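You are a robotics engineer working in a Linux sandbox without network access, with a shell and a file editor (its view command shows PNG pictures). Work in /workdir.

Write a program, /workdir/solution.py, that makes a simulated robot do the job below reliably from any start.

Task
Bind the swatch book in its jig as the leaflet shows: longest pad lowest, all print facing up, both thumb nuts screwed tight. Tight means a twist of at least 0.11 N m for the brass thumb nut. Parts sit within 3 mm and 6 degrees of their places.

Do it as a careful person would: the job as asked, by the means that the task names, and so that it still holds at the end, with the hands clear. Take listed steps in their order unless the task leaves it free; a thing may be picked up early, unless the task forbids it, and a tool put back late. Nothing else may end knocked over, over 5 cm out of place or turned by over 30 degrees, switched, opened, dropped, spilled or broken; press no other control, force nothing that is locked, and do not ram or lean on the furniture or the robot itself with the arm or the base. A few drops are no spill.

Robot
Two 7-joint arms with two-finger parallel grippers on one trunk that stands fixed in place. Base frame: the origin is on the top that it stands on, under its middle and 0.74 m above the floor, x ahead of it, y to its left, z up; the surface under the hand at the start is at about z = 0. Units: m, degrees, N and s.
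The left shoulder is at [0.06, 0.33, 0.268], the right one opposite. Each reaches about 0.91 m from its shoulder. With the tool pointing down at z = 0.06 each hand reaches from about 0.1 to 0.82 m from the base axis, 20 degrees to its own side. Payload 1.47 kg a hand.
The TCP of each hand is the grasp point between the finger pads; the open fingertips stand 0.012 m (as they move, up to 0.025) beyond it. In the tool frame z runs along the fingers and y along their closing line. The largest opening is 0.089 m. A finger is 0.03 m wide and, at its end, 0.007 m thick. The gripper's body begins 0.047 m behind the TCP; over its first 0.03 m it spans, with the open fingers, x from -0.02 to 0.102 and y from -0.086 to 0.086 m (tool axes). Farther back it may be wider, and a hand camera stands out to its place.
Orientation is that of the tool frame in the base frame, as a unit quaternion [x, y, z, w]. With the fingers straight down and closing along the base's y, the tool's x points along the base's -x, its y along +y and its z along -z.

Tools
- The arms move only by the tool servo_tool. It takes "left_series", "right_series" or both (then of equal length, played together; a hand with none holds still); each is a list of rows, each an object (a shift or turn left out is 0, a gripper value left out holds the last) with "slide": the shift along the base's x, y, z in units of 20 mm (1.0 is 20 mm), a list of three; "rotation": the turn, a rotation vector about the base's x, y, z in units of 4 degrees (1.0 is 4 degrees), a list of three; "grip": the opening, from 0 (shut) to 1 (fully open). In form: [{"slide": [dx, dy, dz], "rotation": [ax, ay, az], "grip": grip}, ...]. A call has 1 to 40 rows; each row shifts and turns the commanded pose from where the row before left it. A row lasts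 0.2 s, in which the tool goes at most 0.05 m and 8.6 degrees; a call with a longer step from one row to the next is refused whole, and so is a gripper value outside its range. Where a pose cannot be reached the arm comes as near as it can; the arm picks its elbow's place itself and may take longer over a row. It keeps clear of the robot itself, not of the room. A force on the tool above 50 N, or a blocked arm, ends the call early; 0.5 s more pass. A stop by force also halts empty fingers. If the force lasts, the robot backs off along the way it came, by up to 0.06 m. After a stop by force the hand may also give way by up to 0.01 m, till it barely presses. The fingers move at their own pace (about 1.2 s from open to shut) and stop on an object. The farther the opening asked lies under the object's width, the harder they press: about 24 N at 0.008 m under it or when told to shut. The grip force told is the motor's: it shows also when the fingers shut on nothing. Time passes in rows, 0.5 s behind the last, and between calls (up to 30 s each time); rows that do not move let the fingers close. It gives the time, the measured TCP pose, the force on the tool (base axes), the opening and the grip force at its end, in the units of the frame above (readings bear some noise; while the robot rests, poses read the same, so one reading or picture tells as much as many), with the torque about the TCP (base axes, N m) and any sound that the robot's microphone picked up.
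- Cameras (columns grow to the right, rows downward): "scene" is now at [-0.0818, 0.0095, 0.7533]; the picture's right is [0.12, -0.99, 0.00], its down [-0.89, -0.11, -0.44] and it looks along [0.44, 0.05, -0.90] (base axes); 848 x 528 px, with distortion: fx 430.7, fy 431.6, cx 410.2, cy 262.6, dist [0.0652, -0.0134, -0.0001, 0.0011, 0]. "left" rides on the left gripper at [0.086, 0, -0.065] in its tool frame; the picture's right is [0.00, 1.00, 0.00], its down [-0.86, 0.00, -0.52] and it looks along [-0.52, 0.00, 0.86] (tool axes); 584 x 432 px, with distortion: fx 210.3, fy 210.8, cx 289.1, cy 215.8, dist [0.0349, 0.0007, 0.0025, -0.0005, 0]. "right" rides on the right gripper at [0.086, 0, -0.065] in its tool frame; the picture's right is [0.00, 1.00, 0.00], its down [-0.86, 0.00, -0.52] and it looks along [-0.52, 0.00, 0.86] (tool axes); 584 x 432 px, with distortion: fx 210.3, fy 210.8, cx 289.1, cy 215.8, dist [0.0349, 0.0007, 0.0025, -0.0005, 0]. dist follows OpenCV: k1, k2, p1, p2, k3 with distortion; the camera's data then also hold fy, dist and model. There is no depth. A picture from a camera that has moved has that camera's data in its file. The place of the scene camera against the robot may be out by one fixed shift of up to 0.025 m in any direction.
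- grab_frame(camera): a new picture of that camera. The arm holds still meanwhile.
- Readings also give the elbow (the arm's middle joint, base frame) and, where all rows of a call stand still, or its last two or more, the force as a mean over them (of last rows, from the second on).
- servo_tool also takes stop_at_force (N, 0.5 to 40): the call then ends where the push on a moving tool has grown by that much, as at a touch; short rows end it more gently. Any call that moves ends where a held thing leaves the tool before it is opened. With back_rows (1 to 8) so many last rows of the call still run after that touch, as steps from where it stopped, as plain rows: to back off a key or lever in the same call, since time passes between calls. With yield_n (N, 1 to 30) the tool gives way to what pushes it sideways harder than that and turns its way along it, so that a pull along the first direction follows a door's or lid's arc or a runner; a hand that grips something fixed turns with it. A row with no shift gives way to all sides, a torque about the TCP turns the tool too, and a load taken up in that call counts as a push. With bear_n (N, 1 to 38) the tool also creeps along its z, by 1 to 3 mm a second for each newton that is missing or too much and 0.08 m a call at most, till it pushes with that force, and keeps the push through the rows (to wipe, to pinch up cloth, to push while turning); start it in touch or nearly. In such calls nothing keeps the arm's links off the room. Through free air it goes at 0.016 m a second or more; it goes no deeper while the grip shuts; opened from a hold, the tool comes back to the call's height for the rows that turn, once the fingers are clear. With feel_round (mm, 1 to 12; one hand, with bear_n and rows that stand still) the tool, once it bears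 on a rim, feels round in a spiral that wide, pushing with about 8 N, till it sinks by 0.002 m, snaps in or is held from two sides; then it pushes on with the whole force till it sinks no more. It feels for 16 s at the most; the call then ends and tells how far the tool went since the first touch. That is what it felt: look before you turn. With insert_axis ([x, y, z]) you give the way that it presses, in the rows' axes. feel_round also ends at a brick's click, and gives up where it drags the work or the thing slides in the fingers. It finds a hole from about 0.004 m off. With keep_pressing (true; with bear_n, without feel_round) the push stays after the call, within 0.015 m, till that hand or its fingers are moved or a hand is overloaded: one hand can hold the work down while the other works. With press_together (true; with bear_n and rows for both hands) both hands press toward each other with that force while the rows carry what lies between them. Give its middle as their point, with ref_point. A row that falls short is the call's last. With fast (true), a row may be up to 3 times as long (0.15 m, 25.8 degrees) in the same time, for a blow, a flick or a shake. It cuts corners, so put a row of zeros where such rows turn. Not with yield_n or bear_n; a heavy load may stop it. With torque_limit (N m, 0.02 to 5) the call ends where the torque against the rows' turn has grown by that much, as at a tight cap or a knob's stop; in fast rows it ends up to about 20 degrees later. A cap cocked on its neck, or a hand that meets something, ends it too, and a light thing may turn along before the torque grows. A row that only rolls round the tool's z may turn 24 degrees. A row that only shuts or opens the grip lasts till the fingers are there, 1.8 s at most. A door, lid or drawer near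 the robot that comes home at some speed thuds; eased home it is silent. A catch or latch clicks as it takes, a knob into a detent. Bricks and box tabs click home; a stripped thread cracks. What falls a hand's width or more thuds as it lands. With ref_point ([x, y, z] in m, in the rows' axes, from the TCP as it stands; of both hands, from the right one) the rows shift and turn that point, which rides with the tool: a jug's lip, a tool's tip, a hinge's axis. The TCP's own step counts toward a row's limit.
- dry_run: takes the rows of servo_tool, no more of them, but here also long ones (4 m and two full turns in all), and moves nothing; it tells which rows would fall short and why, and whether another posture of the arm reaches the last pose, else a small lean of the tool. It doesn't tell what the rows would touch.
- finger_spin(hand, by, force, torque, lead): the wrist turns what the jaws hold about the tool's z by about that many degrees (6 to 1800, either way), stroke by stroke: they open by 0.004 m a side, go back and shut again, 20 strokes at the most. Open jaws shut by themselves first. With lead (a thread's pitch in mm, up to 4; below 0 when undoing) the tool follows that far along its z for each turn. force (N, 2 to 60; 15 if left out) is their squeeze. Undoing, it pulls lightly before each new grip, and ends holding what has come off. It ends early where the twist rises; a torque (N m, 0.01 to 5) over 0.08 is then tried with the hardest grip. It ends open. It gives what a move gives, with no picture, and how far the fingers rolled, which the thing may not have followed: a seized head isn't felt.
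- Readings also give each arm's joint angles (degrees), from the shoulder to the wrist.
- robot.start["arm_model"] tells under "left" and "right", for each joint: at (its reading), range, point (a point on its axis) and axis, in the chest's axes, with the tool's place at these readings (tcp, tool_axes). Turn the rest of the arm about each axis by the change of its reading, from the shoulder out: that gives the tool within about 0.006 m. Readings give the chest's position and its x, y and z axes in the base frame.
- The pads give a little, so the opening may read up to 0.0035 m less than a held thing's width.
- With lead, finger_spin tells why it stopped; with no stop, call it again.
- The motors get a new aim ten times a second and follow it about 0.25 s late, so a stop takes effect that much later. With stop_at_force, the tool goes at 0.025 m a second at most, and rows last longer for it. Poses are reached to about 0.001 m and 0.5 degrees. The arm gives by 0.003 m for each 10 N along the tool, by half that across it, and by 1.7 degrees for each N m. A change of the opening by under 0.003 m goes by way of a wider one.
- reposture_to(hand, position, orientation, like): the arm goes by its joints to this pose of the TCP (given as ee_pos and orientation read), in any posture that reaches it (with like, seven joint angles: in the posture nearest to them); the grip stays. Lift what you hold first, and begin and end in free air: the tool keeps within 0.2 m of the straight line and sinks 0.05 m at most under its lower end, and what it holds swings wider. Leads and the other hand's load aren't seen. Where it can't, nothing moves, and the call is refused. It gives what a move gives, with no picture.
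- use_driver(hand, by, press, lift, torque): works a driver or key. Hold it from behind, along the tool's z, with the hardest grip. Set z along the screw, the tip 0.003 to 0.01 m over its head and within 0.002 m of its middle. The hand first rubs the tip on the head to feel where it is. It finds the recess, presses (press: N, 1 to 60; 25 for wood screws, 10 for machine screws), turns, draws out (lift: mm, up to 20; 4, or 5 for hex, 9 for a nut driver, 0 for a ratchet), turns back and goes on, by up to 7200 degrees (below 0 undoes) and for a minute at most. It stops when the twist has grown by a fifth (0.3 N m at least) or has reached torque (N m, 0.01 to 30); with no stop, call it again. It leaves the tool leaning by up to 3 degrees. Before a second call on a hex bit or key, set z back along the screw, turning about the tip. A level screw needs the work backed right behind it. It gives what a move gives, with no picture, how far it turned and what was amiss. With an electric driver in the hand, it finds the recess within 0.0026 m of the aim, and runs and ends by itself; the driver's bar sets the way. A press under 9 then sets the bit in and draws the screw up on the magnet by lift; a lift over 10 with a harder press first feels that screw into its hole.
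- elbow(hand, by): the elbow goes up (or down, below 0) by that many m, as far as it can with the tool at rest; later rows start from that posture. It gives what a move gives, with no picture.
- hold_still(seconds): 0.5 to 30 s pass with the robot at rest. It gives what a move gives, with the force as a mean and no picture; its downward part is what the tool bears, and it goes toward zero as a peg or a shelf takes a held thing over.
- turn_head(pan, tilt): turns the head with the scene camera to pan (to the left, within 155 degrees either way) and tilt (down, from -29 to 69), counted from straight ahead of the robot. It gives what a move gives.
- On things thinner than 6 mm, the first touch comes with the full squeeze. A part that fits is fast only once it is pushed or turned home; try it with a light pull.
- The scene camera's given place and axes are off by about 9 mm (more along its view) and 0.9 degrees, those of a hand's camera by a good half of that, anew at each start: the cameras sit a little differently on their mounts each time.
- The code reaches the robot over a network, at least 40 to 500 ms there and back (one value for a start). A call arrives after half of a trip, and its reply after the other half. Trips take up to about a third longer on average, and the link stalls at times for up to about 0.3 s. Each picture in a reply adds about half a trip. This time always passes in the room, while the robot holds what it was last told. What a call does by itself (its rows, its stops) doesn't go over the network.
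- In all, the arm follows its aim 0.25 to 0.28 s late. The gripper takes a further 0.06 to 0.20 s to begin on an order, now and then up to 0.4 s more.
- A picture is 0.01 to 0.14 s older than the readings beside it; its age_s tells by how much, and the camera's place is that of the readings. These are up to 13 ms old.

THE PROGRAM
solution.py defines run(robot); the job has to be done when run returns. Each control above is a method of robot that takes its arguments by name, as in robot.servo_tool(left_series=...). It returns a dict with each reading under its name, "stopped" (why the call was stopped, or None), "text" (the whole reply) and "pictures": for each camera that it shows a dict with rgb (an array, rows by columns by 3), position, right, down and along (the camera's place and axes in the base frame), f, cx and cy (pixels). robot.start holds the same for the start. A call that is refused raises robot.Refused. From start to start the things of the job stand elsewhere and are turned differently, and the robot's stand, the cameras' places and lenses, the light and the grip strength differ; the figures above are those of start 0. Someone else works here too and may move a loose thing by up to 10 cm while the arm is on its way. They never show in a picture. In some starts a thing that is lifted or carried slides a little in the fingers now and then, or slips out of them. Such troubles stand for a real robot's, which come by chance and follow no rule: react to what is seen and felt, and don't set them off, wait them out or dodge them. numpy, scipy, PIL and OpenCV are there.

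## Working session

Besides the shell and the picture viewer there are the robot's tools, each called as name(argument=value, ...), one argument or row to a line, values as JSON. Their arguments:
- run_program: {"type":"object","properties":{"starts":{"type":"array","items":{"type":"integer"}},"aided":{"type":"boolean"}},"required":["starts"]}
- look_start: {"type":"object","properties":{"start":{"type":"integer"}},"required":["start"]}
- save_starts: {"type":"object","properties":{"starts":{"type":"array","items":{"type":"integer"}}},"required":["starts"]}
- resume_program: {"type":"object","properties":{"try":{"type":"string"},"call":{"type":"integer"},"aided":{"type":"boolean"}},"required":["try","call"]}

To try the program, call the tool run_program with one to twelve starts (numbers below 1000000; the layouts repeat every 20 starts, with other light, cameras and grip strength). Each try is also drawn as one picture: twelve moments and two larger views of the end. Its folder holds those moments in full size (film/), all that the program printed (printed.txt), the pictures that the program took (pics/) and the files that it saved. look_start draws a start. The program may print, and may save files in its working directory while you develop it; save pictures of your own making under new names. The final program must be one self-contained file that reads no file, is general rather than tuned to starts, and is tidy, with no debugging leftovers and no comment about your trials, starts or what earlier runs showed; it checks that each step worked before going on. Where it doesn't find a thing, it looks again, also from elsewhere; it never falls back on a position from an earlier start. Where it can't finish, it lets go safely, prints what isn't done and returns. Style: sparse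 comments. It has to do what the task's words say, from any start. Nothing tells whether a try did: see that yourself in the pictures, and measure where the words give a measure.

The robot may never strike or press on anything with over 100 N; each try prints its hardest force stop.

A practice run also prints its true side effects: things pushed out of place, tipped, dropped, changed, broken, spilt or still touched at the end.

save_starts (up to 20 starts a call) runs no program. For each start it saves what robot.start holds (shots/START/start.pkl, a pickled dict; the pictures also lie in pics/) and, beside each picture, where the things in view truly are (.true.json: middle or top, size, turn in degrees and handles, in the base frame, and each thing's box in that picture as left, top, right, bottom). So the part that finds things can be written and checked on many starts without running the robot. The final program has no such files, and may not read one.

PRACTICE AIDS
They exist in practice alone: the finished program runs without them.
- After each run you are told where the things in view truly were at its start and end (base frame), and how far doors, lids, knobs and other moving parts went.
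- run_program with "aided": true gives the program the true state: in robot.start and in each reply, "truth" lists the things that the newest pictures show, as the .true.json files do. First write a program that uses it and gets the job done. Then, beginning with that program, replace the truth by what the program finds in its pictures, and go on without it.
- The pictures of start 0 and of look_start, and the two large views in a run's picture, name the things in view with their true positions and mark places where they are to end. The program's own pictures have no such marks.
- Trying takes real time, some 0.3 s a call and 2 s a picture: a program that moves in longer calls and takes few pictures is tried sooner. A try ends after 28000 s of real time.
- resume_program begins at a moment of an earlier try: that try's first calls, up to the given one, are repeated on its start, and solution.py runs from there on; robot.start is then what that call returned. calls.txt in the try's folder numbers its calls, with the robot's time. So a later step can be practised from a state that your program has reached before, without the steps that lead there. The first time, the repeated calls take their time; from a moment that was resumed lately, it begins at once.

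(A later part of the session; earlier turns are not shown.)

```bash
cd /workdir; ls; ls runs | tail -20; cat runs/037_start23/log.txt | head -150
```

```text
build.sh
dev
pics
runs
shots
solution.py
src
src_v1
src_v2
start0
v
028_start14
028_start16
029_start13
029_start3
029_start7
030_start13
031_start13
032_start13
033_start13
034_start13
035_start7
036_start13
036_start4
036_start8
037_start20
037_start21
037_start22
037_start23
037_start24
037_start25
back cover lap 0 0.77 [0.327 0.077] 90
  jig? [310.4 159.3  11. ] [ 0. -0.] 89.2 he1.00 po0.81 si1.00 ta0.00
  jig? [308.  -18.4  11. ] [-0.  0.] -90.8 he0.00 po0.00 si0.98 ta0.89
  jig? [310.2 159.5  11. ] [ 0. -0.] 89.1 he1.00 po0.83 si1.00 ta0.00
  jig? [307.5 -18.3  11. ] [-0.  0.] -90.8 he0.00 po0.00 si1.00 ta1.00
jig right [310.8 159.2  11. ] [0. 0.] 89.9 he0.90 po0.95 si0.97 ta1.00
  mount [-1.41 -1.62 -1.51] [-0.61  0.8  -0.35]
  jig? [308.4 163.1  11. ] [0. 0.] 89.6 he1.00 po1.00 si1.00 ta0.78
  jig? [307.3 -15.   11. ] [ 0. -0.] -90.3 he0.94 po0.00 si1.00 ta1.00
jig left [311.  158.8  11. ] [0. 0.] 90.1 he0.77 po0.94 si0.98 ta1.00
  mount [2.11 2.54 4.47] [ 0.    0.27 -0.3 ]
purple pad lap 0 0.81 [ 0.261 -0.174] 91
  hover1 [245.6 -94.4  15.6] [ 0.8 -0.3] 90.4 he1.00 ho0.93 si0.98
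   flat [245.6 -94.4  16.5] [-0. -0.] 90.4 he1.00 ho0.95 si0.98
   flat [245.4 -94.3  16.5] [0. 0.] 90.5 he1.00 ho1.00 si1.00
  low [245.4 -94.3  16.5] [0. 0.] 90.5 he1.00 ho1.00 si1.00
  grip [ 1.3 -0.1 -0.5] 0.0581 [ 0.4 -0.1 -0.4]
  held [ -0.3   0.1 -16.5] [-0.6 -0.2 -0.1] off [-1.7 -0.4 71. ] he0.72 ho0.90 si0.96 0.0581
  held [  0.    0.1 -16.4] [-0.5 -0.1 -0. ] off [-0.3 -0.1 50.6] he0.89 ho1.00 si0.92 0.0581
    right 113.3 [0.3109 0.0746 0.0323] [-0.4 -0.8 -0.1] ['stopped in row 21 (right hand): the force on the tool changed by as much as was asked; the commanded pose now ']
  down to 0.6 0.6 [-0.4 -0.8 -0.1]
  lowered [ 0.1 -0.   5.1] he1.00 ho0.57 si0.96
  release at 0.9 [-0.4 -0.8 -0.1]
  posts [0.56 0.11] po1.00
  seat [-0.5 -0.3 -0.4] [-0.2  0.2  0.2] he0.94 ho0.78 si0.90
blue pad lap 0 0.8 [0.375 0.311] 87
  hover1 [380.3 377.9  16.3] [ 0.1 -0.3] 87.5 he1.00 ho1.00 si1.00
   flat [380.3 378.   16.5] [-0. -0.] 87.5 he1.00 ho1.00 si1.00
   flat [380.2 377.8  16.5] [0. 0.] 87.5 he1.00 ho1.00 si1.00
  low [380.2 377.8  16.5] [0. 0.] 87.5 he1.00 ho1.00 si1.00
  grip [ 0.4  0.7 -0.7] 0.0581 [-0.5 -0.4  1.1]
  held [  0.2  -0.1 -16.2] [-0.8  0.2  0.2] off [-1.1 -1.7 72.2] he1.00 ho0.93 si0.98 0.0581
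  held [ -0.   -0.2 -16.3] [-0.7  0.2  0.2] off [-0.3 -0.6 51.7] he1.00 ho0.95 si0.98 0.0581
  down to 5.8 1.3 [ 1.1 -0.4 -0.4]
  lowered [ 0.5  1.4 10.2] he1.00 ho0.70 si0.96
  release at 1.2 [ 1.1 -0.4 -0.4]
  posts [-0.13  0.27] po1.00
  seat [ 0.5  0.6 -0.1] [-0.1 -0.   0. ] he1.00 ho0.75 si1.00
green pad lap 0 0.81 [0.194 0.315] 87
  hover1 [198.7 376.4  14.6] [-1.7 -0.3] 87.1 he1.00 ho0.68 si0.95
   flat [200.1 376.4  16.5] [-0. -0.] 87.2 he1.00 ho0.97 si0.78
    dry left [0.197 0.309 0.032] 87 left hand would fall short: row 3, 4, 5 (row 3: the arm would meet the robot's body; short by 0.016 m and 1.0 degrees; no clear posture reac
    dry left [0.197 0.321 0.032] 87 left hand would fall short: row 3, 4, 5 (row 3: the arm would meet the robot's body; short by 0.02 m and 1.0 degrees; no clear posture reach
    dry left [0.196 0.297 0.032] 87 left hand would fall short: row 3, 4, 5 (row 3: the arm would meet the robot's body; short by 0.013 m and 0.0 degrees; no clear posture reac
orange pad lap 0 0.89 [0.284 0.31 ] 88
  hover1 [289.1 353.2  16.1] [0.2 0.9] 87.5 he1.00 ho1.00 si1.00
   flat [289.1 353.2  16.5] [-0.  0.] 87.5 he1.00 ho1.00 si1.00
  slide orange pad [0.287 0.305 0.017] [ 0.07  -0.003]
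    left 177.8 [0.2863 0.3062 0.0396] [0.3 0.2 0.9] ['stopped in row 20 (left hand): the force on the tool changed by as much as was asked; the commanded pose now l']
  dragged 0 [ 0.069 -0.001 -0.002] [-1.6  0.1  3.7]
green pad lap 0 1 [0.197 0.309] 87
  hover1 [198.8 376.5  13.9] [ 0.9 -0.7] 86.9 he0.94 ho0.97 si0.82
   flat [200.  376.5  16.5] [-0. -0.] 87.1 he1.00 ho0.97 si0.77
    dry left [0.197 0.31  0.032] 87 left hand would fall short: row 3, 4, 5 (row 3: the arm would meet the robot's body; short by 0.016 m and 1.0 degrees; no clear posture reac
    dry left [0.196 0.298 0.032] 87 left hand would fall short: row 3, 4, 5 (row 3: the arm would meet the robot's body; short by 0.013 m and 0.0 degrees; no clear posture reac
    dry left [0.197 0.322 0.032] 87 left hand would fall short: row 3, 4, 5 (row 3: the arm would meet the robot's body; short by 0.018 m and 1.0 degrees; no clear posture reac
  slide green pad [0.197 0.31  0.016] [ 0.072 -0.004]
    dry left [0.269 0.306 0.041] 87 left hand would fall short: row 2, 3 (row 2: joint 2, 4 at its end (1 is at the shoulder); short by 0.019 m and 0.0 degrees; another posture
    left 199.9 [0.2062 0.3084 0.0393] [0.1 0.6 0.7] ['stopped in row 18 (left hand): the force on the tool changed by as much as was asked; the commanded pose now l']
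  dragged 25 [ 0.071 -0.003  0.001] [-2.3 -0.2  4.6]
green pad lap 0 1 [0.269 0.306] 87
  hover1 [266.3 374.5  15.8] [2.6 0.4] 87.7 he0.94 ho1.00 si1.00
   flat [266.2 374.5  16.5] [0. 0.] 87.6 he1.00 ho1.00 si1.00
   flat [266.2 374.3  16.5] [ 0. -0.] 87.6 he1.00 ho0.97 si0.98
  low [266.2 374.3  16.5] [ 0. -0.] 87.6 he1.00 ho0.97 si0.98
    SHORT left [0.263 0.307 0.032] [-0.0005  0.0001  0.0096] [-7.6, -34.4, 23.9, 181.0, 24.4, 33.8, 79.3]
  grip [ 0.  -0.5 -9.6] 0.0732 [ 0.6 -0.9  0.2]
SETBACK the green pad was not gripped
green pad lap 0 1 [0.263 0.308] 88
  hover1 [266.3 374.3  16.3] [-0.2 -0.2] 87.6 he1.00 ho1.00 si0.97
   flat [266.3 374.3  16.5] [-0. -0.] 87.6 he1.00 ho1.00 si0.95
   flat [266.4 374.3  16.5] [0. 0.] 87.6 he1.00 ho1.00 si0.95
  low [266.4 374.3  16.5] [0. 0.] 87.6 he1.00 ho1.00 si0.95
    SHORT left [0.265 0.331 0.032] [ 0.0003 -0.0006  0.0131] [-14.0, -36.1, 24.0, 181.2, 24.5, 34.8, 73.3]
  grip [ -0.6   0.3 -13.1] 0.0732 [ 0.4 -0.5  0.4]
SETBACK the green pad was not gripped
green pad lap 0 1 [0.264 0.307] 88
  hover1 [266.2 374.4  16.2] [ 0.4 -0.3] 87.6 he0.89 ho1.00 si0.98
   flat [266.3 374.4  16.5] [-0. -0.] 87.7 he0.89 ho1.00 si0.95
orange pad lap 0 1 [0.357 0.302] 87
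  hover1 [350.6 351.2  16.9] [-0.3  0.8] 87.6 he0.94 ho1.00 si1.00
   flat [350.6 351.1  16.5] [0. 0.] 87.5 he1.00 ho1.00 si0.98
  slide orange pad [0.348 0.303 0.017] [ 0.023 -0.001]
    left 249.7 [0.3486 0.3015 0.0396] [0.1 0.4 0.4] ['stopped in row 18 (left hand): the force on the tool changed by as much as was asked; the commanded pose now l']
  dragged 0 [ 0.023 -0.003 -0.002] [-3.5 -0.1  5.8]
green pad lap 0 1 [0.264 0.307] 88
  hover1 [266.5 374.2  16.6] [-0.5 -0.1] 87.6 he1.00 ho1.00 si1.00
   flat [266.6 374.2  16.5] [-0. -0.] 87.7 he1.00 ho1.00 si1.00
   flat [266.6 374.2  16.5] [0. 0.] 87.7 he0.89 ho1.00 si0.93
  low [266.6 374.2  16.5] [0. 0.] 87.7 he0.89 ho1.00 si0.93
  grip [-1.   0.5 -4. ] 0.0734 [ 0.8  0.3 -0.5]
SETBACK the green pad was not gripped
green pad lap 0 1 [0.264 0.307] 88
  hover1 [266.5 374.3  17.7] [-2.6 -0.3] 87.6 he0.94 ho1.00 si0.97
   flat [266.5 374.3  16.5] [-0. -0.] 87.6 he0.94 ho0.95 si0.97
   flat [266.3 374.4  16.5] [-0.  0.] 87.6 he0.72 ho1.00 si0.95
  low [266.3 374.4  16.5] [-0.  0.] 87.6 he0.72 ho1.00 si0.95
    SHORT left [0.264 0.331 0.032] [0.0003 0.0011 0.0153] [-14.1, -37.1, 23.2, 181.2, 23.9, 35.7, 72.9]
  grip [  1.1   0.2 -15.3] 0.0734 [1.2 0.4 0.1]
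SETBACK the green pad was not gripped
green pad lap 0 1 [0.264 0.307] 88
  hover1 [266.4 374.1  16.7] [-0.8 -0.2] 87.6 he1.00 ho1.00 si0.98
   flat [266.4 374.1  16.5] [-0. -0.] 87.7 he1.00 ho1.00 si0.98
  slide green pad [0.264 0.307 0.016] [ 0.02  -0.001]
    left 296.0 [0.2642 0.3085 0.0395] [ 0.4 -0.3  0.7] ['stopped in row 19 (left hand): the force on the tool changed by as much as was asked; the commanded pose now l']
  dragged 0 [ 0.02   0.    -0.002] [-3.5  0.2  7.9]
green pad lap 0 1 [0.284 0.306] 88
  hover1 [284.6 373.6  16.1] [0.1 0.1] 87.6 he1.00 ho1.00 si0.97
   flat [284.6 373.6  16.5] [-0.  0.] 87.6 he1.00 ho1.00 si0.97
   flat [284.7 373.4  16.5] [-0.  0.] 87.7 he1.00 ho1.00 si0.98
  low [284.7 373.4  16.5] [-0.  0.] 87.7 he1.00 ho1.00 si0.98
  grip [ 0.3  0.8 -0.9] 0.0579 [0.  0.5 0.1]
  held [  0.1  -0.2 -16.8] [-0.3  0.   0.2] off [ 0.4 -0.9 71.7] he1.00 ho0.93 si0.96 0.0579
  held [ -0.   -0.2 -16.7] [-0.4  0.2  0.3] off [-0.1 -0.2 51.5] he1.00 ho0.97 si1.00 0.0579
    left 332.3 [0.3107 0.0931 0.0617] [0.6 0.  0.8] ['stopped in row 7 (left hand): the force on the tool changed by as much as was asked; the commanded pose now li']
  down to 29.5 20.5 [0.6 0.  0.8]
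  down to 10.1 1.1 [-1.  -0.2 -0.6]
  lowered [-0.8  0.5 14.8] he0.89 ho0.80 si0.96
  release at 1.4 [-1.  -0.2 -0.6]
  posts [-0.73  0.21] po1.00
  seat [ 0.   0.5 -0.2] [-0.1  0.1  0.1] he1.00 ho0.82 si1.00
yellow pad lap 0 0.8 [ 0.352 -0.173] 91
  hover1 [ 335.6 -122.5   16. ] [0.2 1.2] 90.5 he0.89 ho1.00 si0.98
   flat [ 335.7 -122.4   16.5] [0. 0.] 90.4 he0.94 ho1.00 si0.98
   flat [ 335.4 -122.1   16.5] [-0.  0.] 90.4 he0.22 ho1.00 si1.00
  low [ 335.4 -122.3   16.1] [-0.6  0.6] 90.4 he0.89 ho1.00 si1.00
  grip [-0.7 -1.2  1.6] 0.0582 [-0.2  0.3  0.9]
  held [ -0.1   0.  -14.1] [-0.3  0.2  0. ] off [ 0.1  0.9 70.7] he0.78 ho0.97 si1.00 0.0582
  held [ -0.1  -0.  -14. ] [-0.2  0.2  0.1] off [-0.3 -0.5 50.9] he0.94 ho0.97 si1.00 0.0582
    right 379.2 [0.3111 0.0999 0.0589] [-0.4 -0.9  0.5] ['stopped in row 8 (right hand): the force on the tool changed by as much as was asked; the commanded pose now l']
  down to 29.5 16.0 [-0.4 -0.9  0.5]
  down to 15.5 2.0 [ 0.2 -0.5  2.5]
  lowered [ 0.   0.  20.4] he0.33 ho0.85 si1.00
  release at 2.2 [ 0.2 -0.5  2.5]
  posts [ 0.64 -0.06] po0.79
  seat [-0.7  0.1  0.5] [0.2 0.3 0.3] he1.00 ho0.78 si1.00
orange pad lap 0 1 [0.372 0.302] 88
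  hover1 [373.2 350.3  16.5] [-0.2  0.7] 87.7 he1.00 ho1.00 si1.00
   flat [373.2 350.2  16.5] [-0.  0.] 87.6 he1.00 ho1.00 si0.98
   flat [373.3 350.4  16.5] [0. 0.] 87.6 he0.94 ho1.00 si1.00
  low [373.3 350.4  16.5] [0. 0.] 87.6 he0.94 ho1.00 si1.00
  grip [-1.  -0.3  1. ] 0.0582 [-0.7 -0.2  0. ]
  held [ -0.2  -0.1 -14.5] [-0.1  0.2  0.1] off [-1.4  1.6 71.4] he1.00 ho0.97 si0.98 0.0582
  held [ -0.1  -0.1 -14.4] [-0.2  0.3  0.1] off [-0.7  0.4 50.8] he0.94 ho1.00 si0.89 0.0582
  down to 19.0 1.0 [0.1 0.  0. ]
  lowered [ 0.2 -0.5 23.4] he0.83 ho0.90 si0.95
  release at 0.9 [0.1 0.  0. ]
  posts [ 0.24 -0.08] po0.30
  seat [ 0.2 -0.5  0.5] [ 0.3  0.5 -0.1] he1.00 ho0.80 si1.00
pink pad lap 0 0.9 [ 0.156 -0.178] 90
```

```bash
cd /workdir; cat -n src/3_job.py | sed -n 1,470p
```

```text
     1	
     2	
     3	class Setback(Exception):
     4	    """A step did not work."""
     5	
     6	
     7	class Lost(Setback):
     8	    """A thing is nowhere to be seen."""
     9	
    10	
    11	LOOK_HEIGHT, LOOK_LIMIT = 0.13, 0.50
    12	FINE = [10, 6, 4, 2.5, 2, 1.5]
    13	PITCH, THREAD_LENGTH = 0.8, 4.6  # mm
    14	SNUG, TIGHT = 0.14, 0.18  # N m
    15	# The jig's parts in the back cover's frame: from x, to x, half width, height.
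    16	TABS, BOARD, FENCE = (-0.239, 0.06, 0.014, 0.005), (-0.215, 0.037, 0.049, 0.008), (-0.207, 0.03, 0.041, BACK_COVER_TOP)
    17	BITE, GIVE = 0.006, 0.0025  # how far the fingertips go below a plate's top, and may press on what is under it
    18	
    19	
    20	def lying(plate, xy, yaw, z):
    21	    return level(*xy, z, yaw) @ pose(-middle_of(plate))
    22	
    23	
    24	def along(yaw, wanted):
    25	    """The direction of a line that is nearer to the wanted one."""
    26	    return wanted + wrap(2 * (yaw - wanted)) / 2
    27	
    28	
    29	def turned(T, point, turn=(0, 0, 0), shift=(0, 0, 0)):
    30	    """A pose turned about one of its own points, and shifted, in its own axes."""
    31	    return T @ pose(np.add(point, shift), turn) @ pose(-np.asarray(point))
    32	
    33	
    34	def fit_plate(views, plate, start, slack, reaches=FINE, fingers=np.inf):
    35	    """The head's upper edge can be taken for its lower one, so a fit that misses the holes is tried again, further ahead."""
    36	    edges_of = lambda view, T, reach: plate_edges(view, T, plate, reach, fingers=fingers)
    37	    fits = [fit(views, edges_of, start, slack, reaches)]
    38	    if fits[0].support.get('side', 0) > 0.6 > fits[0].support.get('holes', 1):
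    39	        ahead = [fits[0].pose @ pose((share * plate.thickness, 0, 0)) for share in (0.45, 0.8)]
    40	        fits += [fit(views, edges_of, T, slack, FINE[3:]) for T in [start] + ahead]
    41	    return max(fits, key=lambda found: merit(found) + 0.5 * found.support.get('head', 0))
    42	
    43	
    44	def fit_upright(views, edges_of, start, slack=0.003, rise=1e-5, reaches=FINE[1:]):
    45	    return fit(views, edges_of, start, [slack, slack, rise, 0.01, 0.01, 0.01], reaches)
    46	
    47	
    48	def merit(found, marks='holes'):
    49	    return found.support.get('side', 0) + found.support.get(marks, 0)
    50	
    51	
    52	def best_of(fits, score, enough):
    53	    """The first fit that scores enough, else the best one."""
    54	    best = None
    55	    for found in fits:
    56	        best = found if best is None or score(found) > score(best) else best
    57	        if score(best) >= enough:
    58	            break
    59	    return best
    60	
    61	
    62	def grasp_of(T, x):
    63	    """The tool's pose for gripping across a plate at x, with the camera towards its holes."""
    64	    spot = T @ pose((x, 0, 0))
    65	    if tilt_of(T) < 3:
    66	        spot = level(*spot[:3, 3], yaw_of(T))
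    67	    return spot @ pose((0, 0, finger_length(WIDTH) - BITE)) @ FLIP
    68	
    69	
    70	def clutter(view, points, plate=None):
    71	    """For each point, how much it shows something other than bare table or that plate."""
    72	    pixels = view.project(points).reshape(-1, *points.shape[-2:-1], 2)
    73	    other = 1 - sample(view.likeness(plate), pixels) if plate else 1
    74	    seen = view.shows(pixels) & (sample(view.clear, pixels) > 0)
    75	    return np.where(seen, ramp(sample(view.hsv[1], pixels), 0.14, 0.26) * other, 0.5)
    76	
    77	
    78	def grid(x, y, step=0.004):
    79	    """Points that fill a rectangle in the plane z = 0."""
    80	    spans = [np.linspace(low, high, round((high - low) / step) + 1) for low, high in (x, y)]
    81	    return np.array([[*point, 0] for point in product(*spans)])
    82	
    83	
    84	SHUT_TIPS = grid((-0.017, 0.017), (-0.009, 0.009))
    85	
    86	
    87	def face_of(plate, margin=0.0):
    88	    return grid((HOLE_INSET - plate.length - margin, HOLE_INSET + margin), (-WIDTH / 2 - margin, WIDTH / 2 + margin), 0.003)
    89	
    90	
    91	def beside(T, near, far):
    92	    """Points just over the table where the fingers come down, from near to far beside the tool."""
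    93	    spots = [[x, side * y, 0] for side, x, y in product((-1, 1), np.linspace(-0.02, 0.02, 9), np.linspace(near, far, 5))]
    94	    return apply(level(*T[:2, 3], 0.006, yaw_of(T)), spots)
    95	
    96	
    97	def stands(nut):
    98	    return nut[2, 2] > 0.95 and nut[2, 3] < NUT_HEIGHT / 2 + 0.0045
    99	
   100	
   101	def can_tip(held):
   102	    """Whether raising the camera's side of the hand brings the nut in it nearer to upright, and low enough to let go."""
   103	    return bool(held[0, 2] + held[2, 2] > 0.7 and held[0, 3] < -0.004)
   104	
   105	
   106	class Job:
   107	    def __init__(self, robot):
   108	        self.robot = robot
   109	        self.arms = [Arm(robot, 'left'), Arm(robot, 'right')]
   110	        self.views, self.lookouts = [], 0
   111	        self.jigs, self.hints, self.balked, self.slides = {}, {}, [], []
   112	        self.bound, self.fastened, self.tight = [], set(), set()
   113	        self.screwers = {}
   114	        self.carried = None
   115	
   116	    @property
   117	    def stack(self):
   118	        return sum(plate.thickness for plate in self.bound)
   119	
   120	    @property
   121	    def jig(self):
   122	        return next(iter(self.jigs.values()))
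   123	
   124	    # Getting about and finding things
   125	
   126	    def go(self, arm, target, **options):
   127	        for other in self.arms:
   128	            if other is not arm:
   129	                other.park()
   130	        if arm.parked or abs(arm.joints[2]) > 35:
   131	            arm.unfold(np.clip(bearing(target[:2, 3] - arm.base), -45, 45), 0.33, 0.24, np.clip(arm.roll(target), -160, 160))
   132	        return arm.travel(target, **options)
   133	
   134	    def hands_for(self, xy, yaw):
   135	        return sorted(self.arms, key=lambda arm: arm.effort(upright(xy, 0, yaw)))
   136	
   137	    def look_at(self, arm, xy, yaw, z=LOOK_HEIGHT, grip=OPEN):
   138	        self.go(arm, upright(clear_of_robot([min(xy[0], LOOK_LIMIT), xy[1]]), z, yaw), grip=grip)
   139	        return arm.look()
   140	
   141	    def look_around(self):
   142	        """New pictures of the table by the head and both hands, each time from another place."""
   143	        x, y, yaw = [(0.33, 0.29, 90), (0.30, 0.10, 90), (0.30, 0.52, 90), (0.36, 0.20, 10)][self.lookouts % 4]
   144	        self.lookouts += 1
   145	        for arm in self.arms:
   146	            arm.park()
   147	        self.views = [View(self.robot.grab_frame(camera='scene')['pictures']['scene'])]
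   148	        for arm in self.arms:
   149	            self.views.append(self.look_at(arm, (x, y * arm.sign), yaw, 0.30, WIDE))
   150	
   151	    def search(self, name, sight, examine):
   152	        """Examines the sightings of a thing, the best first, and looks around anew till one is confirmed."""
   153	        for lap in range(5):
   154	            if lap or not self.views:
   155	                self.look_around()
   156	            sightings = sorted((s for view in self.views for s in sight(view)), key=lambda s: -s.score)
   157	            if name in self.hints:
   158	                sightings.insert(0, self.hints.pop(name))
   159	            tried = []
   160	            for seen in sightings:
   161	                if len(tried) < 4 and 0.03 < seen.xy[0] < 0.66 and all(distance(seen.xy, xy) > 0.04 for xy in tried):
   162	                    tried.append(seen.xy)
   163	                    log(name, 'lap', lap, round(seen.score, 2), np.round(seen.xy, 3), round(seen.yaw))  #D
   164	                    found = examine(seen)
   165	                    if found:
   166	                        return found
   167	        raise Lost(f'the {name} was not found')
   168	
   169	    def attempt(self, step, *arguments, tries=9):
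   170	        for remaining in reversed(range(tries)):
   171	            try:
   172	                return step(*arguments)
   173	            except (Setback, self.robot.Refused) as trouble:
   174	                print(f'Setback: {trouble}')
   175	                log(f'SETBACK {trouble}')  #D
   176	                self.let_go()
   177	                if not remaining or isinstance(trouble, Lost):
   178	                    raise Setback(str(trouble))
   179	
   180	    def let_go(self):
   181	        """Puts what a hand still carries back where it came from, and lifts the hands clear."""
   182	        if self.carried:
   183	            (arm, grasp, opening), self.carried = self.carried, None
   184	            if arm.gap > 0.008:
   185	                arm.travel(backed(grasp, 0.04))
   186	                arm.move(grasp, step=0.003, stop_at_force=4)
   187	            arm.grip(opening)
   188	        for arm in self.arms:
   189	            if arm.aim[2, 3] < TRAVEL_HEIGHT - 0.01:
   190	                arm.rise()
   191	
   192	    def check_hold(self, arm, name, width):
   193	        if arm.gap < width - 0.005:
   194	            (_, _, opening), self.carried = self.carried, None
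   195	            self.hints[name] = Sighting(1, arm.pose[:2, 3], yaw_of(arm.pose))
   196	            arm.grip(opening)
   197	            raise Setback(f'the {name} slipped out of the fingers')
   198	
   199	    # The jig
   200	
   201	    def find_jig(self):
   202	        sight = lambda view: sight_plates(view, BACK_COVER, BACK_COVER_TOP)
   203	        [jig] = self.search('back cover', sight, self.examine_jig)
   204	        for arm in reversed(self.arms):
   205	            if not any(self.calibrate(arm, turned(jig, middle_of(BACK_COVER), (0, 0, turn))) for turn in (0, 180, 3, 183)):
   206	                raise Setback(f'the {arm.side} camera could not measure the posts')
   207	            jig = self.jigs[arm]
   208	
   209	    def jigs_in(self, view, xy):
   210	        """The back cover near a place, either way round."""
   211	        fits = [fit([view], jig_edges, lying(BACK_COVER, seen.xy, seen.yaw + turn, BACK_COVER_TOP),
   212	                    [0.008, 0.008, 1e-4, 0.05, 0.05, 3], FINE[:4])
   213	                for seen in sight_plates(view, BACK_COVER, BACK_COVER_TOP)[:2] if distance(seen.xy, xy) < 0.06
   214	                for turn in (0, 180)]
   215	        for found in fits: show('  jig?', found)  #D
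   216	        return [found for found in fits if found.support.get('side', 0) > 0.5]
   217	
   218	    def examine_jig(self, seen):
   219	        fits = self.jigs_in(self.look_at(self.arms[1], seen.xy, along(seen.yaw, 90), 0.15), seen.xy)
   220	        fits = [found for found in fits if found.support.get('posts', 0) > 0.1]
   221	        return fits and [max(fits, key=lambda found: found.support['posts']).pose]
   222	
   223	    def calibrate(self, arm, jig):
   224	        """Measures the posts and how the hand's camera sits on its mount, from five places; tells whether it could."""
   225	        views = []
   226	        for back, z, turn in ((0.07, 0.15, 0), (0.04, 0.12, -80), (-0.01, 0.09, 0), (0.04, 0.085, 0), (0.08, 0.085, 0)):
   227	            yaw = yaw_of(jig) + turn
   228	            views.append(self.look_at(arm, jig[:2, 3] - back * heading(yaw), yaw, z))
   229	            if len(views) == 1:
   230	                poses = [found.pose for found in self.jigs_in(views[0], apply(jig, middle_of(BACK_COVER)))]
   231	                jig = next((T for T in poses if distance(T[:, 3], jig[:, 3]) < 0.06), jig)
   232	        found = fit(views, jig_edges, jig, [0.008, 0.008, 1e-4, 0.05, 0.05, 3], [20, 14] + FINE, calibrate=True)
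   233	        show('jig ' + arm.side, found); log('  mount', np.round(found.mount[:3, 3] * 1e3, 2), np.round(turn_of(found.mount), 2))  #D
   234	        if min(found.support.get(group, 0) for group in ('side', 'head', 'posts')) > 0.55:
   235	            arm.mount, self.jigs[arm] = found.mount, found.pose
   236	        return arm in self.jigs
   237	
   238	    def track_posts(self, arm, view):
   239	        """The book has some play in the jig."""
   240	        found = fit_upright([view], both_posts_edges, self.jigs[arm], 0.001, reaches=FINE[2:])
   241	        log('  posts', np.round((inv(self.jigs[arm]) @ found.pose)[:2, 3] * 1e3, 2), brief(found))  #D
   242	        if found.support.get('posts', 0) > 0.75:
   243	            shift = pose((inv(self.jigs[arm]) @ found.pose)[:3, 3] * [1, 1, 0])
   244	            self.jigs = {hand: jig @ shift for hand, jig in self.jigs.items()}
   245	
   246	    def off_jig(self, xy):
   247	        """The shortest way from the jig's outline to a place, in the jig's axes."""
   248	        x, y, _ = apply(inv(self.jig), [*xy[:2], 0])
   249	        return np.array([x - np.clip(x, *BOARD[:2]), y - np.clip(y, -BOARD[2], BOARD[2])])
   250	
   251	    def ground(self, points):
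   252	        """The height of the jig or the book under these points."""
   253	        x, y, _ = apply(inv(self.jig), points).T
   254	        ground = np.max([height * ((x > start) & (x < end) & (abs(y) < half)) for start, end, half, height in (TABS, BOARD, FENCE)], axis=0)
   255	        for plate in self.bound:
   256	            ground += plate.thickness * (abs(x - middle_of(plate)[0]) < plate.length / 2 + 0.002) * (abs(y) < WIDTH / 2 + 0.002)
   257	        for side in (-1, 1):
   258	            radius, height = (0.01, self.stack + NUT_HEIGHT) if side in self.fastened else (0.0045, POST_LENGTH)
   259	            ground[np.hypot(x, y - side * HOLE_SIDE) < radius] = BACK_COVER_TOP + height
   260	        return ground
   261	
   262	    def lack(self, points):
   263	        """How much higher these points would have to be to clear the table, the jig and the book."""
   264	        return (self.ground(points) - points[:, 2]).max()
   265	
   266	    # Pads and cover
   267	
   268	    def on_posts(self, plate, T):
   269	        error = inv(self.jig) @ T
   270	        return np.linalg.norm(error[:2, 3]) < 0.004 and abs(yaw_of(error)) < 5 and error[2, 3] - plate.thickness < POST_LENGTH - 0.003
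   271	
   272	    def find_plate(self, plate):
   273	        top = REST_TOP + plate.thickness
   274	        return self.search(plate.name, lambda view: sight_plates(view, plate, top), lambda seen: self.examine_plate(plate, seen))
   275	
   276	    def plate_in(self, views, plate, xy):
   277	        """The fit of a plate near a place; it may lie flat, or aslant on other things."""
   278	        def starts():
   279	            for view in views:
   280	                for seen in [s for s in sight_plates(view, plate, top) if distance(s.xy, xy) < 0.2][:1]:
   281	                    yield [lying(plate, seen.xy, seen.yaw + turn, top) for turn in (0, 180)]
   282	                    yield poses_from_corners(view, plate, seen.outline)
   283	            for seen in [s for s in sight_plates(views[0], plate, 0.03) if distance(s.xy, xy) < 0.2][:1]:
   284	                for tilt in ((0, 0, 0), (25, 0, 0), (-25, 0, 0), (0, -15, 0), (0, 15, 0)):
   285	                    yield [turned(lying(plate, seen.xy, seen.yaw + turn, 0.03), middle_of(plate), tilt) for turn in (0, 180)]
   286	
   287	        top = REST_TOP + plate.thickness
   288	        slack = [0.008, 0.008, 0.015, 10, 10, 3]
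   289	        score = lambda found: self.worth(plate, found)
   290	        found = best_of((max((fit_plate(views, plate, start, slack, [14] + FINE) for start in group), key=score)
   291	                         for group in starts() if group), score, 1.7)
   292	        if found: show(f'  hover{len(views)}', found)  #D
   293	        return found and self.settle(views, plate, found)
   294	
   295	    def settle(self, views, plate, found):
   296	        """Shadows bias a free fit, so one with the plate flat on the table or a rest is preferred where it is as good."""
   297	        middle = apply(found.pose, middle_of(plate))
   298	        starts = [lying(plate, middle[:2], yaw_of(found.pose), z + plate.thickness) for z in (0, REST_TOP)]
   299	        flats = [fit_plate(views, plate, T, [0.003, 0.003, 1e-4, 0.1, 0.1, 2], FINE[1:]) for T in starts
   300	                 if tilt_of(found.pose) < 12 and abs(T[2, 3] - middle[2]) < 0.007 and self.lack(apply(T, face_of(plate, -0.005))) < 0]
   301	        for flat in flats: show('   flat', flat)  #D
   302	        return max(flats + [found], key=lambda one: merit(one) + 0.5 * one.support.get('head', 0) - 0.1 * (one is found))
   303	
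   304	    def worth(self, plate, found):
   305	        return merit(found, 'head' if self.on_posts(plate, found.pose) else 'holes') * (-0.004 < found.pose[2, 3] < 0.1)
   306	
   307	    def examine_plate(self, plate, seen):
   308	        """Measures a plate from above, and also from the side unless it plainly lies flat."""
   309	        for z in (LOOK_HEIGHT, LOOK_HEIGHT, 0.17, 0.11):
   310	            yaw = along(seen.yaw, yaw_of(self.jig))
   311	            arm = self.hands_for(seen.xy, yaw)[0]
   312	            view = self.look_at(arm, seen.xy, yaw, z)
   313	            near = [s for s in sight_plates(view, plate, REST_TOP + plate.thickness) if distance(s.xy, seen.xy) < 0.2]
   314	            if not near or near[0].xy[0] > 0.6:
   315	                return None
   316	            centred, seen = distance(near[0].xy, arm.pose[:, 3]) < 0.08, near[0]
   317	            found = self.plate_in([view], plate, seen.xy)
   318	            if self.worth(plate, found) < 1.6 or tilt_of(found.pose) > 2:
   319	                if not centred and distance(clear_of_robot(seen.xy), arm.pose[:, 3]) > 0.04 and seen.xy[0] < LOOK_LIMIT:
   320	                    continue
   321	                aside = 0.06 * heading(yaw - 90) * (1 if arm.pose[0, 3] < 0.4 else -1)
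   322	                found = self.plate_in([view, self.look_at(arm, arm.pose[:2, 3] + aside, yaw, z)], plate, seen.xy)
   323	            if self.worth(plate, found) > 1.3:
   324	                self.hints[plate.name] = Sighting(1, apply(found.pose, middle_of(plate))[:2], yaw_of(found.pose))
   325	                return arm, found.pose, view
   326	
   327	    def slide(self, arm, name, spot, shift, by_edge=False):
   328	        """Slides a thing with shut fingertips on its top or behind its edge, leaning them close to the arm's base."""
   329	        point, yaw = spot[:3, 3], yaw_of(spot)
   330	        log('  push' if by_edge else '  slide', name, np.round(point, 3), np.round(shift, 3))  #D
   331	        self.go(arm, upright(clear_of_robot(point), LOOK_HEIGHT, yaw), grip=SHUT)
   332	        axis = np.array([*heading(yaw), 0]) * -np.sign(heading(yaw + 90) @ (point[:2] - arm.base))
   333	        for lean in (0, 25, 35, 45):
   334	            touch = backed(pose(point, lean * axis) @ upright((0, 0), 0, yaw), finger_length(0))
   335	            way = [raised(backed(touch, 0.05), 0.02), raised(touch, 0.04)]
   336	            if arm.reaches(*way, touch, pose((*shift, 0)) @ touch):
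   337	                break
   338	        else:
   339	            raise Setback(f'the {name} is out of reach')
   340	        arm.move(*way)
   341	        if not by_edge:
   342	            arm.move(raised(touch, -0.007), step=0.0025, stop_at_force=2.5)
   343	            pressed = raised(arm.aim, -0.0012)
   344	            arm.move(pressed, pose((*shift, 0)) @ pressed, step=0.003, **({} if lean else {'bear_n': 5}))
   345	        elif arm.move(touch, step=0.004, stop_at_force=4):
   346	            arm.move(pose((*shift, 0)) @ touch, step=0.004, stop_at_force=9)
   347	        log('  dragged', lean, np.round(arm.pose[:3, 3] - touch[:3, 3], 3), arm.force)  #D
   348	        arm.move(raised(backed(arm.aim, 0.02), 0.035))
   349	        self.hints[name] = Sighting(1, point[:2] + shift, yaw)
   350	        self.balked = []
   351	
   352	    def draw_out(self, arm, plate, T, view, shift):
   353	        """Slides a plate along the rails of its rest, or first a plate that is in its way."""
   354	        middle, length = apply(T, middle_of(plate)), np.linalg.norm(shift)
   355	        for other in PLATES[len(self.bound):]:
   356	            for seen in sight_plates(view, other, middle[2])[:other != plate]:
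   357	                ahead, aside = (seen.xy - middle[:2]) @ shift / length, (seen.xy - middle[:2]) @ T[:2, 0]
   358	                lacking = length + WIDTH + 0.024 - ahead
   359	                if seen.score > 0.4 and ahead > 0.03 and abs(aside) < 0.1 and lacking > 0.004:
   360	                    arm, T, view = self.find_plate(other)
   361	                    return self.draw_out(arm, other, T, view, shift / length * (lacking + 0.006))
   362	        self.slide(arm, plate.name, T @ pose(middle_of(plate)), shift)
   363	
   364	    def things(self, view, points, plate):
   365	        """Which of these points lie on something other than the table, the jig and that plate."""
   366	        return (clutter(view, points, plate).ravel() > 0.6) & (self.ground(points) == 0)
   367	
   368	    def ways_out(self, plate, T, view):
   369	        """Slides of a plate, each with a cost that is low if it ends on bare table, in reach and with room for the fingers."""
   370	        face = apply(T, face_of(plate, 0.003))
   371	        low = face[:, 2] - plate.thickness < REST_TOP - 0.003
   372	        face[:, 2] = REST_TOP / 2
   373	        middle = apply(T, middle_of(plate))
   374	        room = beside(level(*middle, yaw_of(T)), 0.03, 0.05)
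   375	        for length, angle in product((0.025, 0.04, 0.06, 0.085, 0.11, 0.14, 0.18), range(0, 360, 10)):
   376	            shift = np.array([*(length * heading(yaw_of(T) + angle)), 0])
   377	            sweep = [face + share * shift for share in np.linspace(0, 1, 9)]
   378	            over_jig = [np.mean(self.ground(points) > 0) for points in sweep]
   379	            if max(over_jig) < over_jig[0] + 0.04:
   380	                struck = np.mean([min(1, np.sum(self.things(view, points, plate) & low) / 4) for points in sweep[1:]])
   381	                stuck = (over_jig[-1] > 0) + self.ground(room + shift).any()
   382	                remote = distance(middle + shift, clear_of_robot(middle + shift)) + max(0, middle[0] + shift[0] - 0.48)
   383	                crowding = clutter(view, room + shift, plate).mean() + clutter(view, sweep[-1], plate).mean()
   384	                yield length + (0.15 + 2 * length) * struck + 0.5 * stuck + 4 * remote + 0.4 * crowding, shift[:2]
   385	
   386	    def on_top(self, plate, T):
   387	        """Where shut fingertips get a hold on a plate: in its middle, or as high up its slope as they have room."""
   388	        face, middle = apply(T, face_of(plate)), apply(T, middle_of(plate))
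   389	        choices = [(np.inf, level(*middle, yaw_of(T)))]
   390	        for point in face:
   391	            spot = level(*point, yaw_of(T))
   392	            spot[2, 3] = face[(abs(apply(inv(spot), face)[:, :2]) < [0.015, 0.007]).all(1), 2].max()
   393	            if self.lack(apply(spot, SHUT_TIPS)) < -0.001:
   394	                choices.append((0.06 * distance(point, middle) - spot[2, 3], spot))
   395	        return min(choices, key=lambda choice: choice[0])[1]
   396	
   397	    def behind(self, plate, T, view, shift):
   398	        """Where shut fingertips get behind an edge of a plate so that it goes that way without turning, if anywhere."""
   399	        skew = wrap(4 * (bearing(shift) - yaw_of(T))) / 4
   400	        frame = level(*apply(T, middle_of(plate))[:2], 0, bearing(shift) - skew)
   401	        x, y, z = apply(inv(frame) @ T, face_of(plate)).T
   402	        line = x.min() * np.tan(np.radians(skew))
   403	        for aside in line + np.array([0, 0.006, -0.006, 0.012, -0.012]) if abs(skew) < 25 else ():
   404	            spot = level(*apply(frame, [x.min() - 0.012, aside, REST_TOP / 2]), along(yaw_of(frame) + 90, 45))
   405	            lane = np.vstack([apply(spot, SHUT_TIPS) + [*(share * shift), 0] for share in np.linspace(0, 1, 12)])
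   406	            spot[2, 3] = max(self.ground(lane).max(), NUT_HEIGHT * (self.things(view, lane, plate).sum() > 3)) + 0.0008
   407	            met = y[(abs(y - aside) < 0.015) & (x < x.min() + 0.005) & (z > spot[2, 3] + 0.002)]
   408	            if len(met) and met.min() - 0.002 < line < met.max() + 0.002:
   409	                return spot
   410	
   411	    def push_out(self, arm, plate, T, view):
   412	        """Slides a fallen plate into the open: best by an edge, and not again in a way that has not done it."""
   413	        top, choices = self.on_top(plate, T), []
   414	        for cost, shift in self.ways_out(plate, T, view):
   415	            edge = self.behind(plate, T, view, shift)
   416	            choices.append((cost + 0.1 + 0.01 * tilt_of(T) + 0.12 * sum(not old[2] for old in self.slides), top, shift, False))
   417	            if edge is not None:
   418	                slanting = abs(wrap(2 * (bearing(shift) - yaw_of(edge) - 90))) / 2 * (edge[2, 3] > 0.002)
   419	                choices.append((cost + 0.006 * slanting + 2 * distance(edge[:, 3], clear_of_robot(edge[:, 3])), edge, shift, True))
   420	        alike = lambda a, b: a[2] == b[2] and abs(a[0] - b[0])[2, 3] < 0.005 and abs(wrap(bearing(a[1]) - bearing(b[1]))) < 25
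   421	        cost, *slide = min(choices, key=lambda choice: choice[0] + 0.2 * sum(alike(choice[1:], old) for old in self.slides))
   422	        log('  cost', round(cost, 2))  #D
   423	        self.slides.append(slide)
   424	        self.slide(arm, plate.name, *slide)
   425	        self.hints[plate.name] = Sighting(1, apply(T, middle_of(plate))[:2] + slide[1], yaw_of(T))
   426	
   427	    def plate_grasps(self, plate, T, view):
   428	        """The grasps that have room for the fingers, the one nearest to the plate's middle first."""
   429	        T = raised(T, max(0, plate.thickness - apply(T, corners_of(plate))[:, 2].min()))
   430	        nuts = [seen for seen in self.loose_nuts(view) if seen.score > 0.6]
   431	        choices = []
   432	        for offset in np.arange(-0.024, 0.061, 0.012):
   433	            x = middle_of(plate)[0] + offset
   434	            grasp = grasp_of(T, x)
   435	            body = apply(grasp, [[0, side * 0.086, -0.04] for side in (-1, 1)])
   436	            grasp = raised(grasp, max(0, self.lack(body) + 0.001, self.lack(fingertips(grasp, WIDTH, 0.066, 0.073)) - GIVE))
   437	            tips = fingertips(grasp, WIDTH, 0.066, 0.073)
   438	            bite = -apply(inv(T), fingertips(grasp, WIDTH))[:, 2].mean()
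   439	            crowding = clutter(view, beside(grasp, 0.033, 0.046), plate).mean() * (grasp[2, 3] < finger_length(WIDTH) + 0.008)
   440	            crowding += any(distance(tip, nut.xy) < 0.011 for tip, nut in product(tips, nuts))
   441	            holds = bite > 0.0045 and bite - max(0, self.lack(tips)) > min(plate.thickness - 0.0007, 0.003)
   442	            if -0.088 < x < -0.026 and holds and all(distance(grasp[:, 3], other[:, 3]) > 0.02 for other in self.balked):
   443	                choices.append((abs(offset) + 10 * (BITE - bite) + 0.3 * crowding, grasp))
   444	        return [grasp for _, grasp in sorted(choices, key=lambda choice: choice[0])]
   445	
   446	    def pick_plate(self, arm, plate, T, view):
   447	        """Grips a plate and gives its pose in the hand, or nothing where it first had to be slid."""
   448	        hover = None
   449	        for _ in range(4):
   450	            grasps = self.plate_grasps(plate, T, view)[:3]
   451	            grasp = next((grasp for grasp in grasps if arm.reaches(*arm.route(backed(grasp, 0.035)), grasp)), None)
   452	            if grasp is None:
   453	                return self.free_plate(arm, plate, T, view)
   454	            if hover is not None and distance(backed(grasp, 0.035)[:, 3], hover[:, 3]) < 0.014:
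   455	                break
   456	            hover = backed(grasp, 0.035)
   457	            arm.travel(hover, grip=OPEN)
   458	            views = [arm.look()]
   459	            found = self.settle(views, plate, fit_plate(views, plate, T, [0.003, 0.003, 0.004, 3, 3, 2], [16] + FINE))
   460	            show('  low', found)  #D
   461	            if merit(found) < 1.15:
   462	                raise Setback(f'the {plate.name} has moved')
   463	            T = found.pose
   464	        arm.move(backed(grasp, 0.03), backed(grasp, 0.018))
   465	        if arm.move(grasp, step=0.004, stop_at_force=5) and arm.pose[2, 3] > grasp[2, 3] + 0.0008:
   466	            arm.move(grasp, stop_at_force=5)
   467	        gripped = arm.pose[2, 3] < grasp[2, 3] + 0.0025
   468	        for opening in (0.6, 0.5):
   469	            if gripped:
   470	                arm.grip(opening)
```

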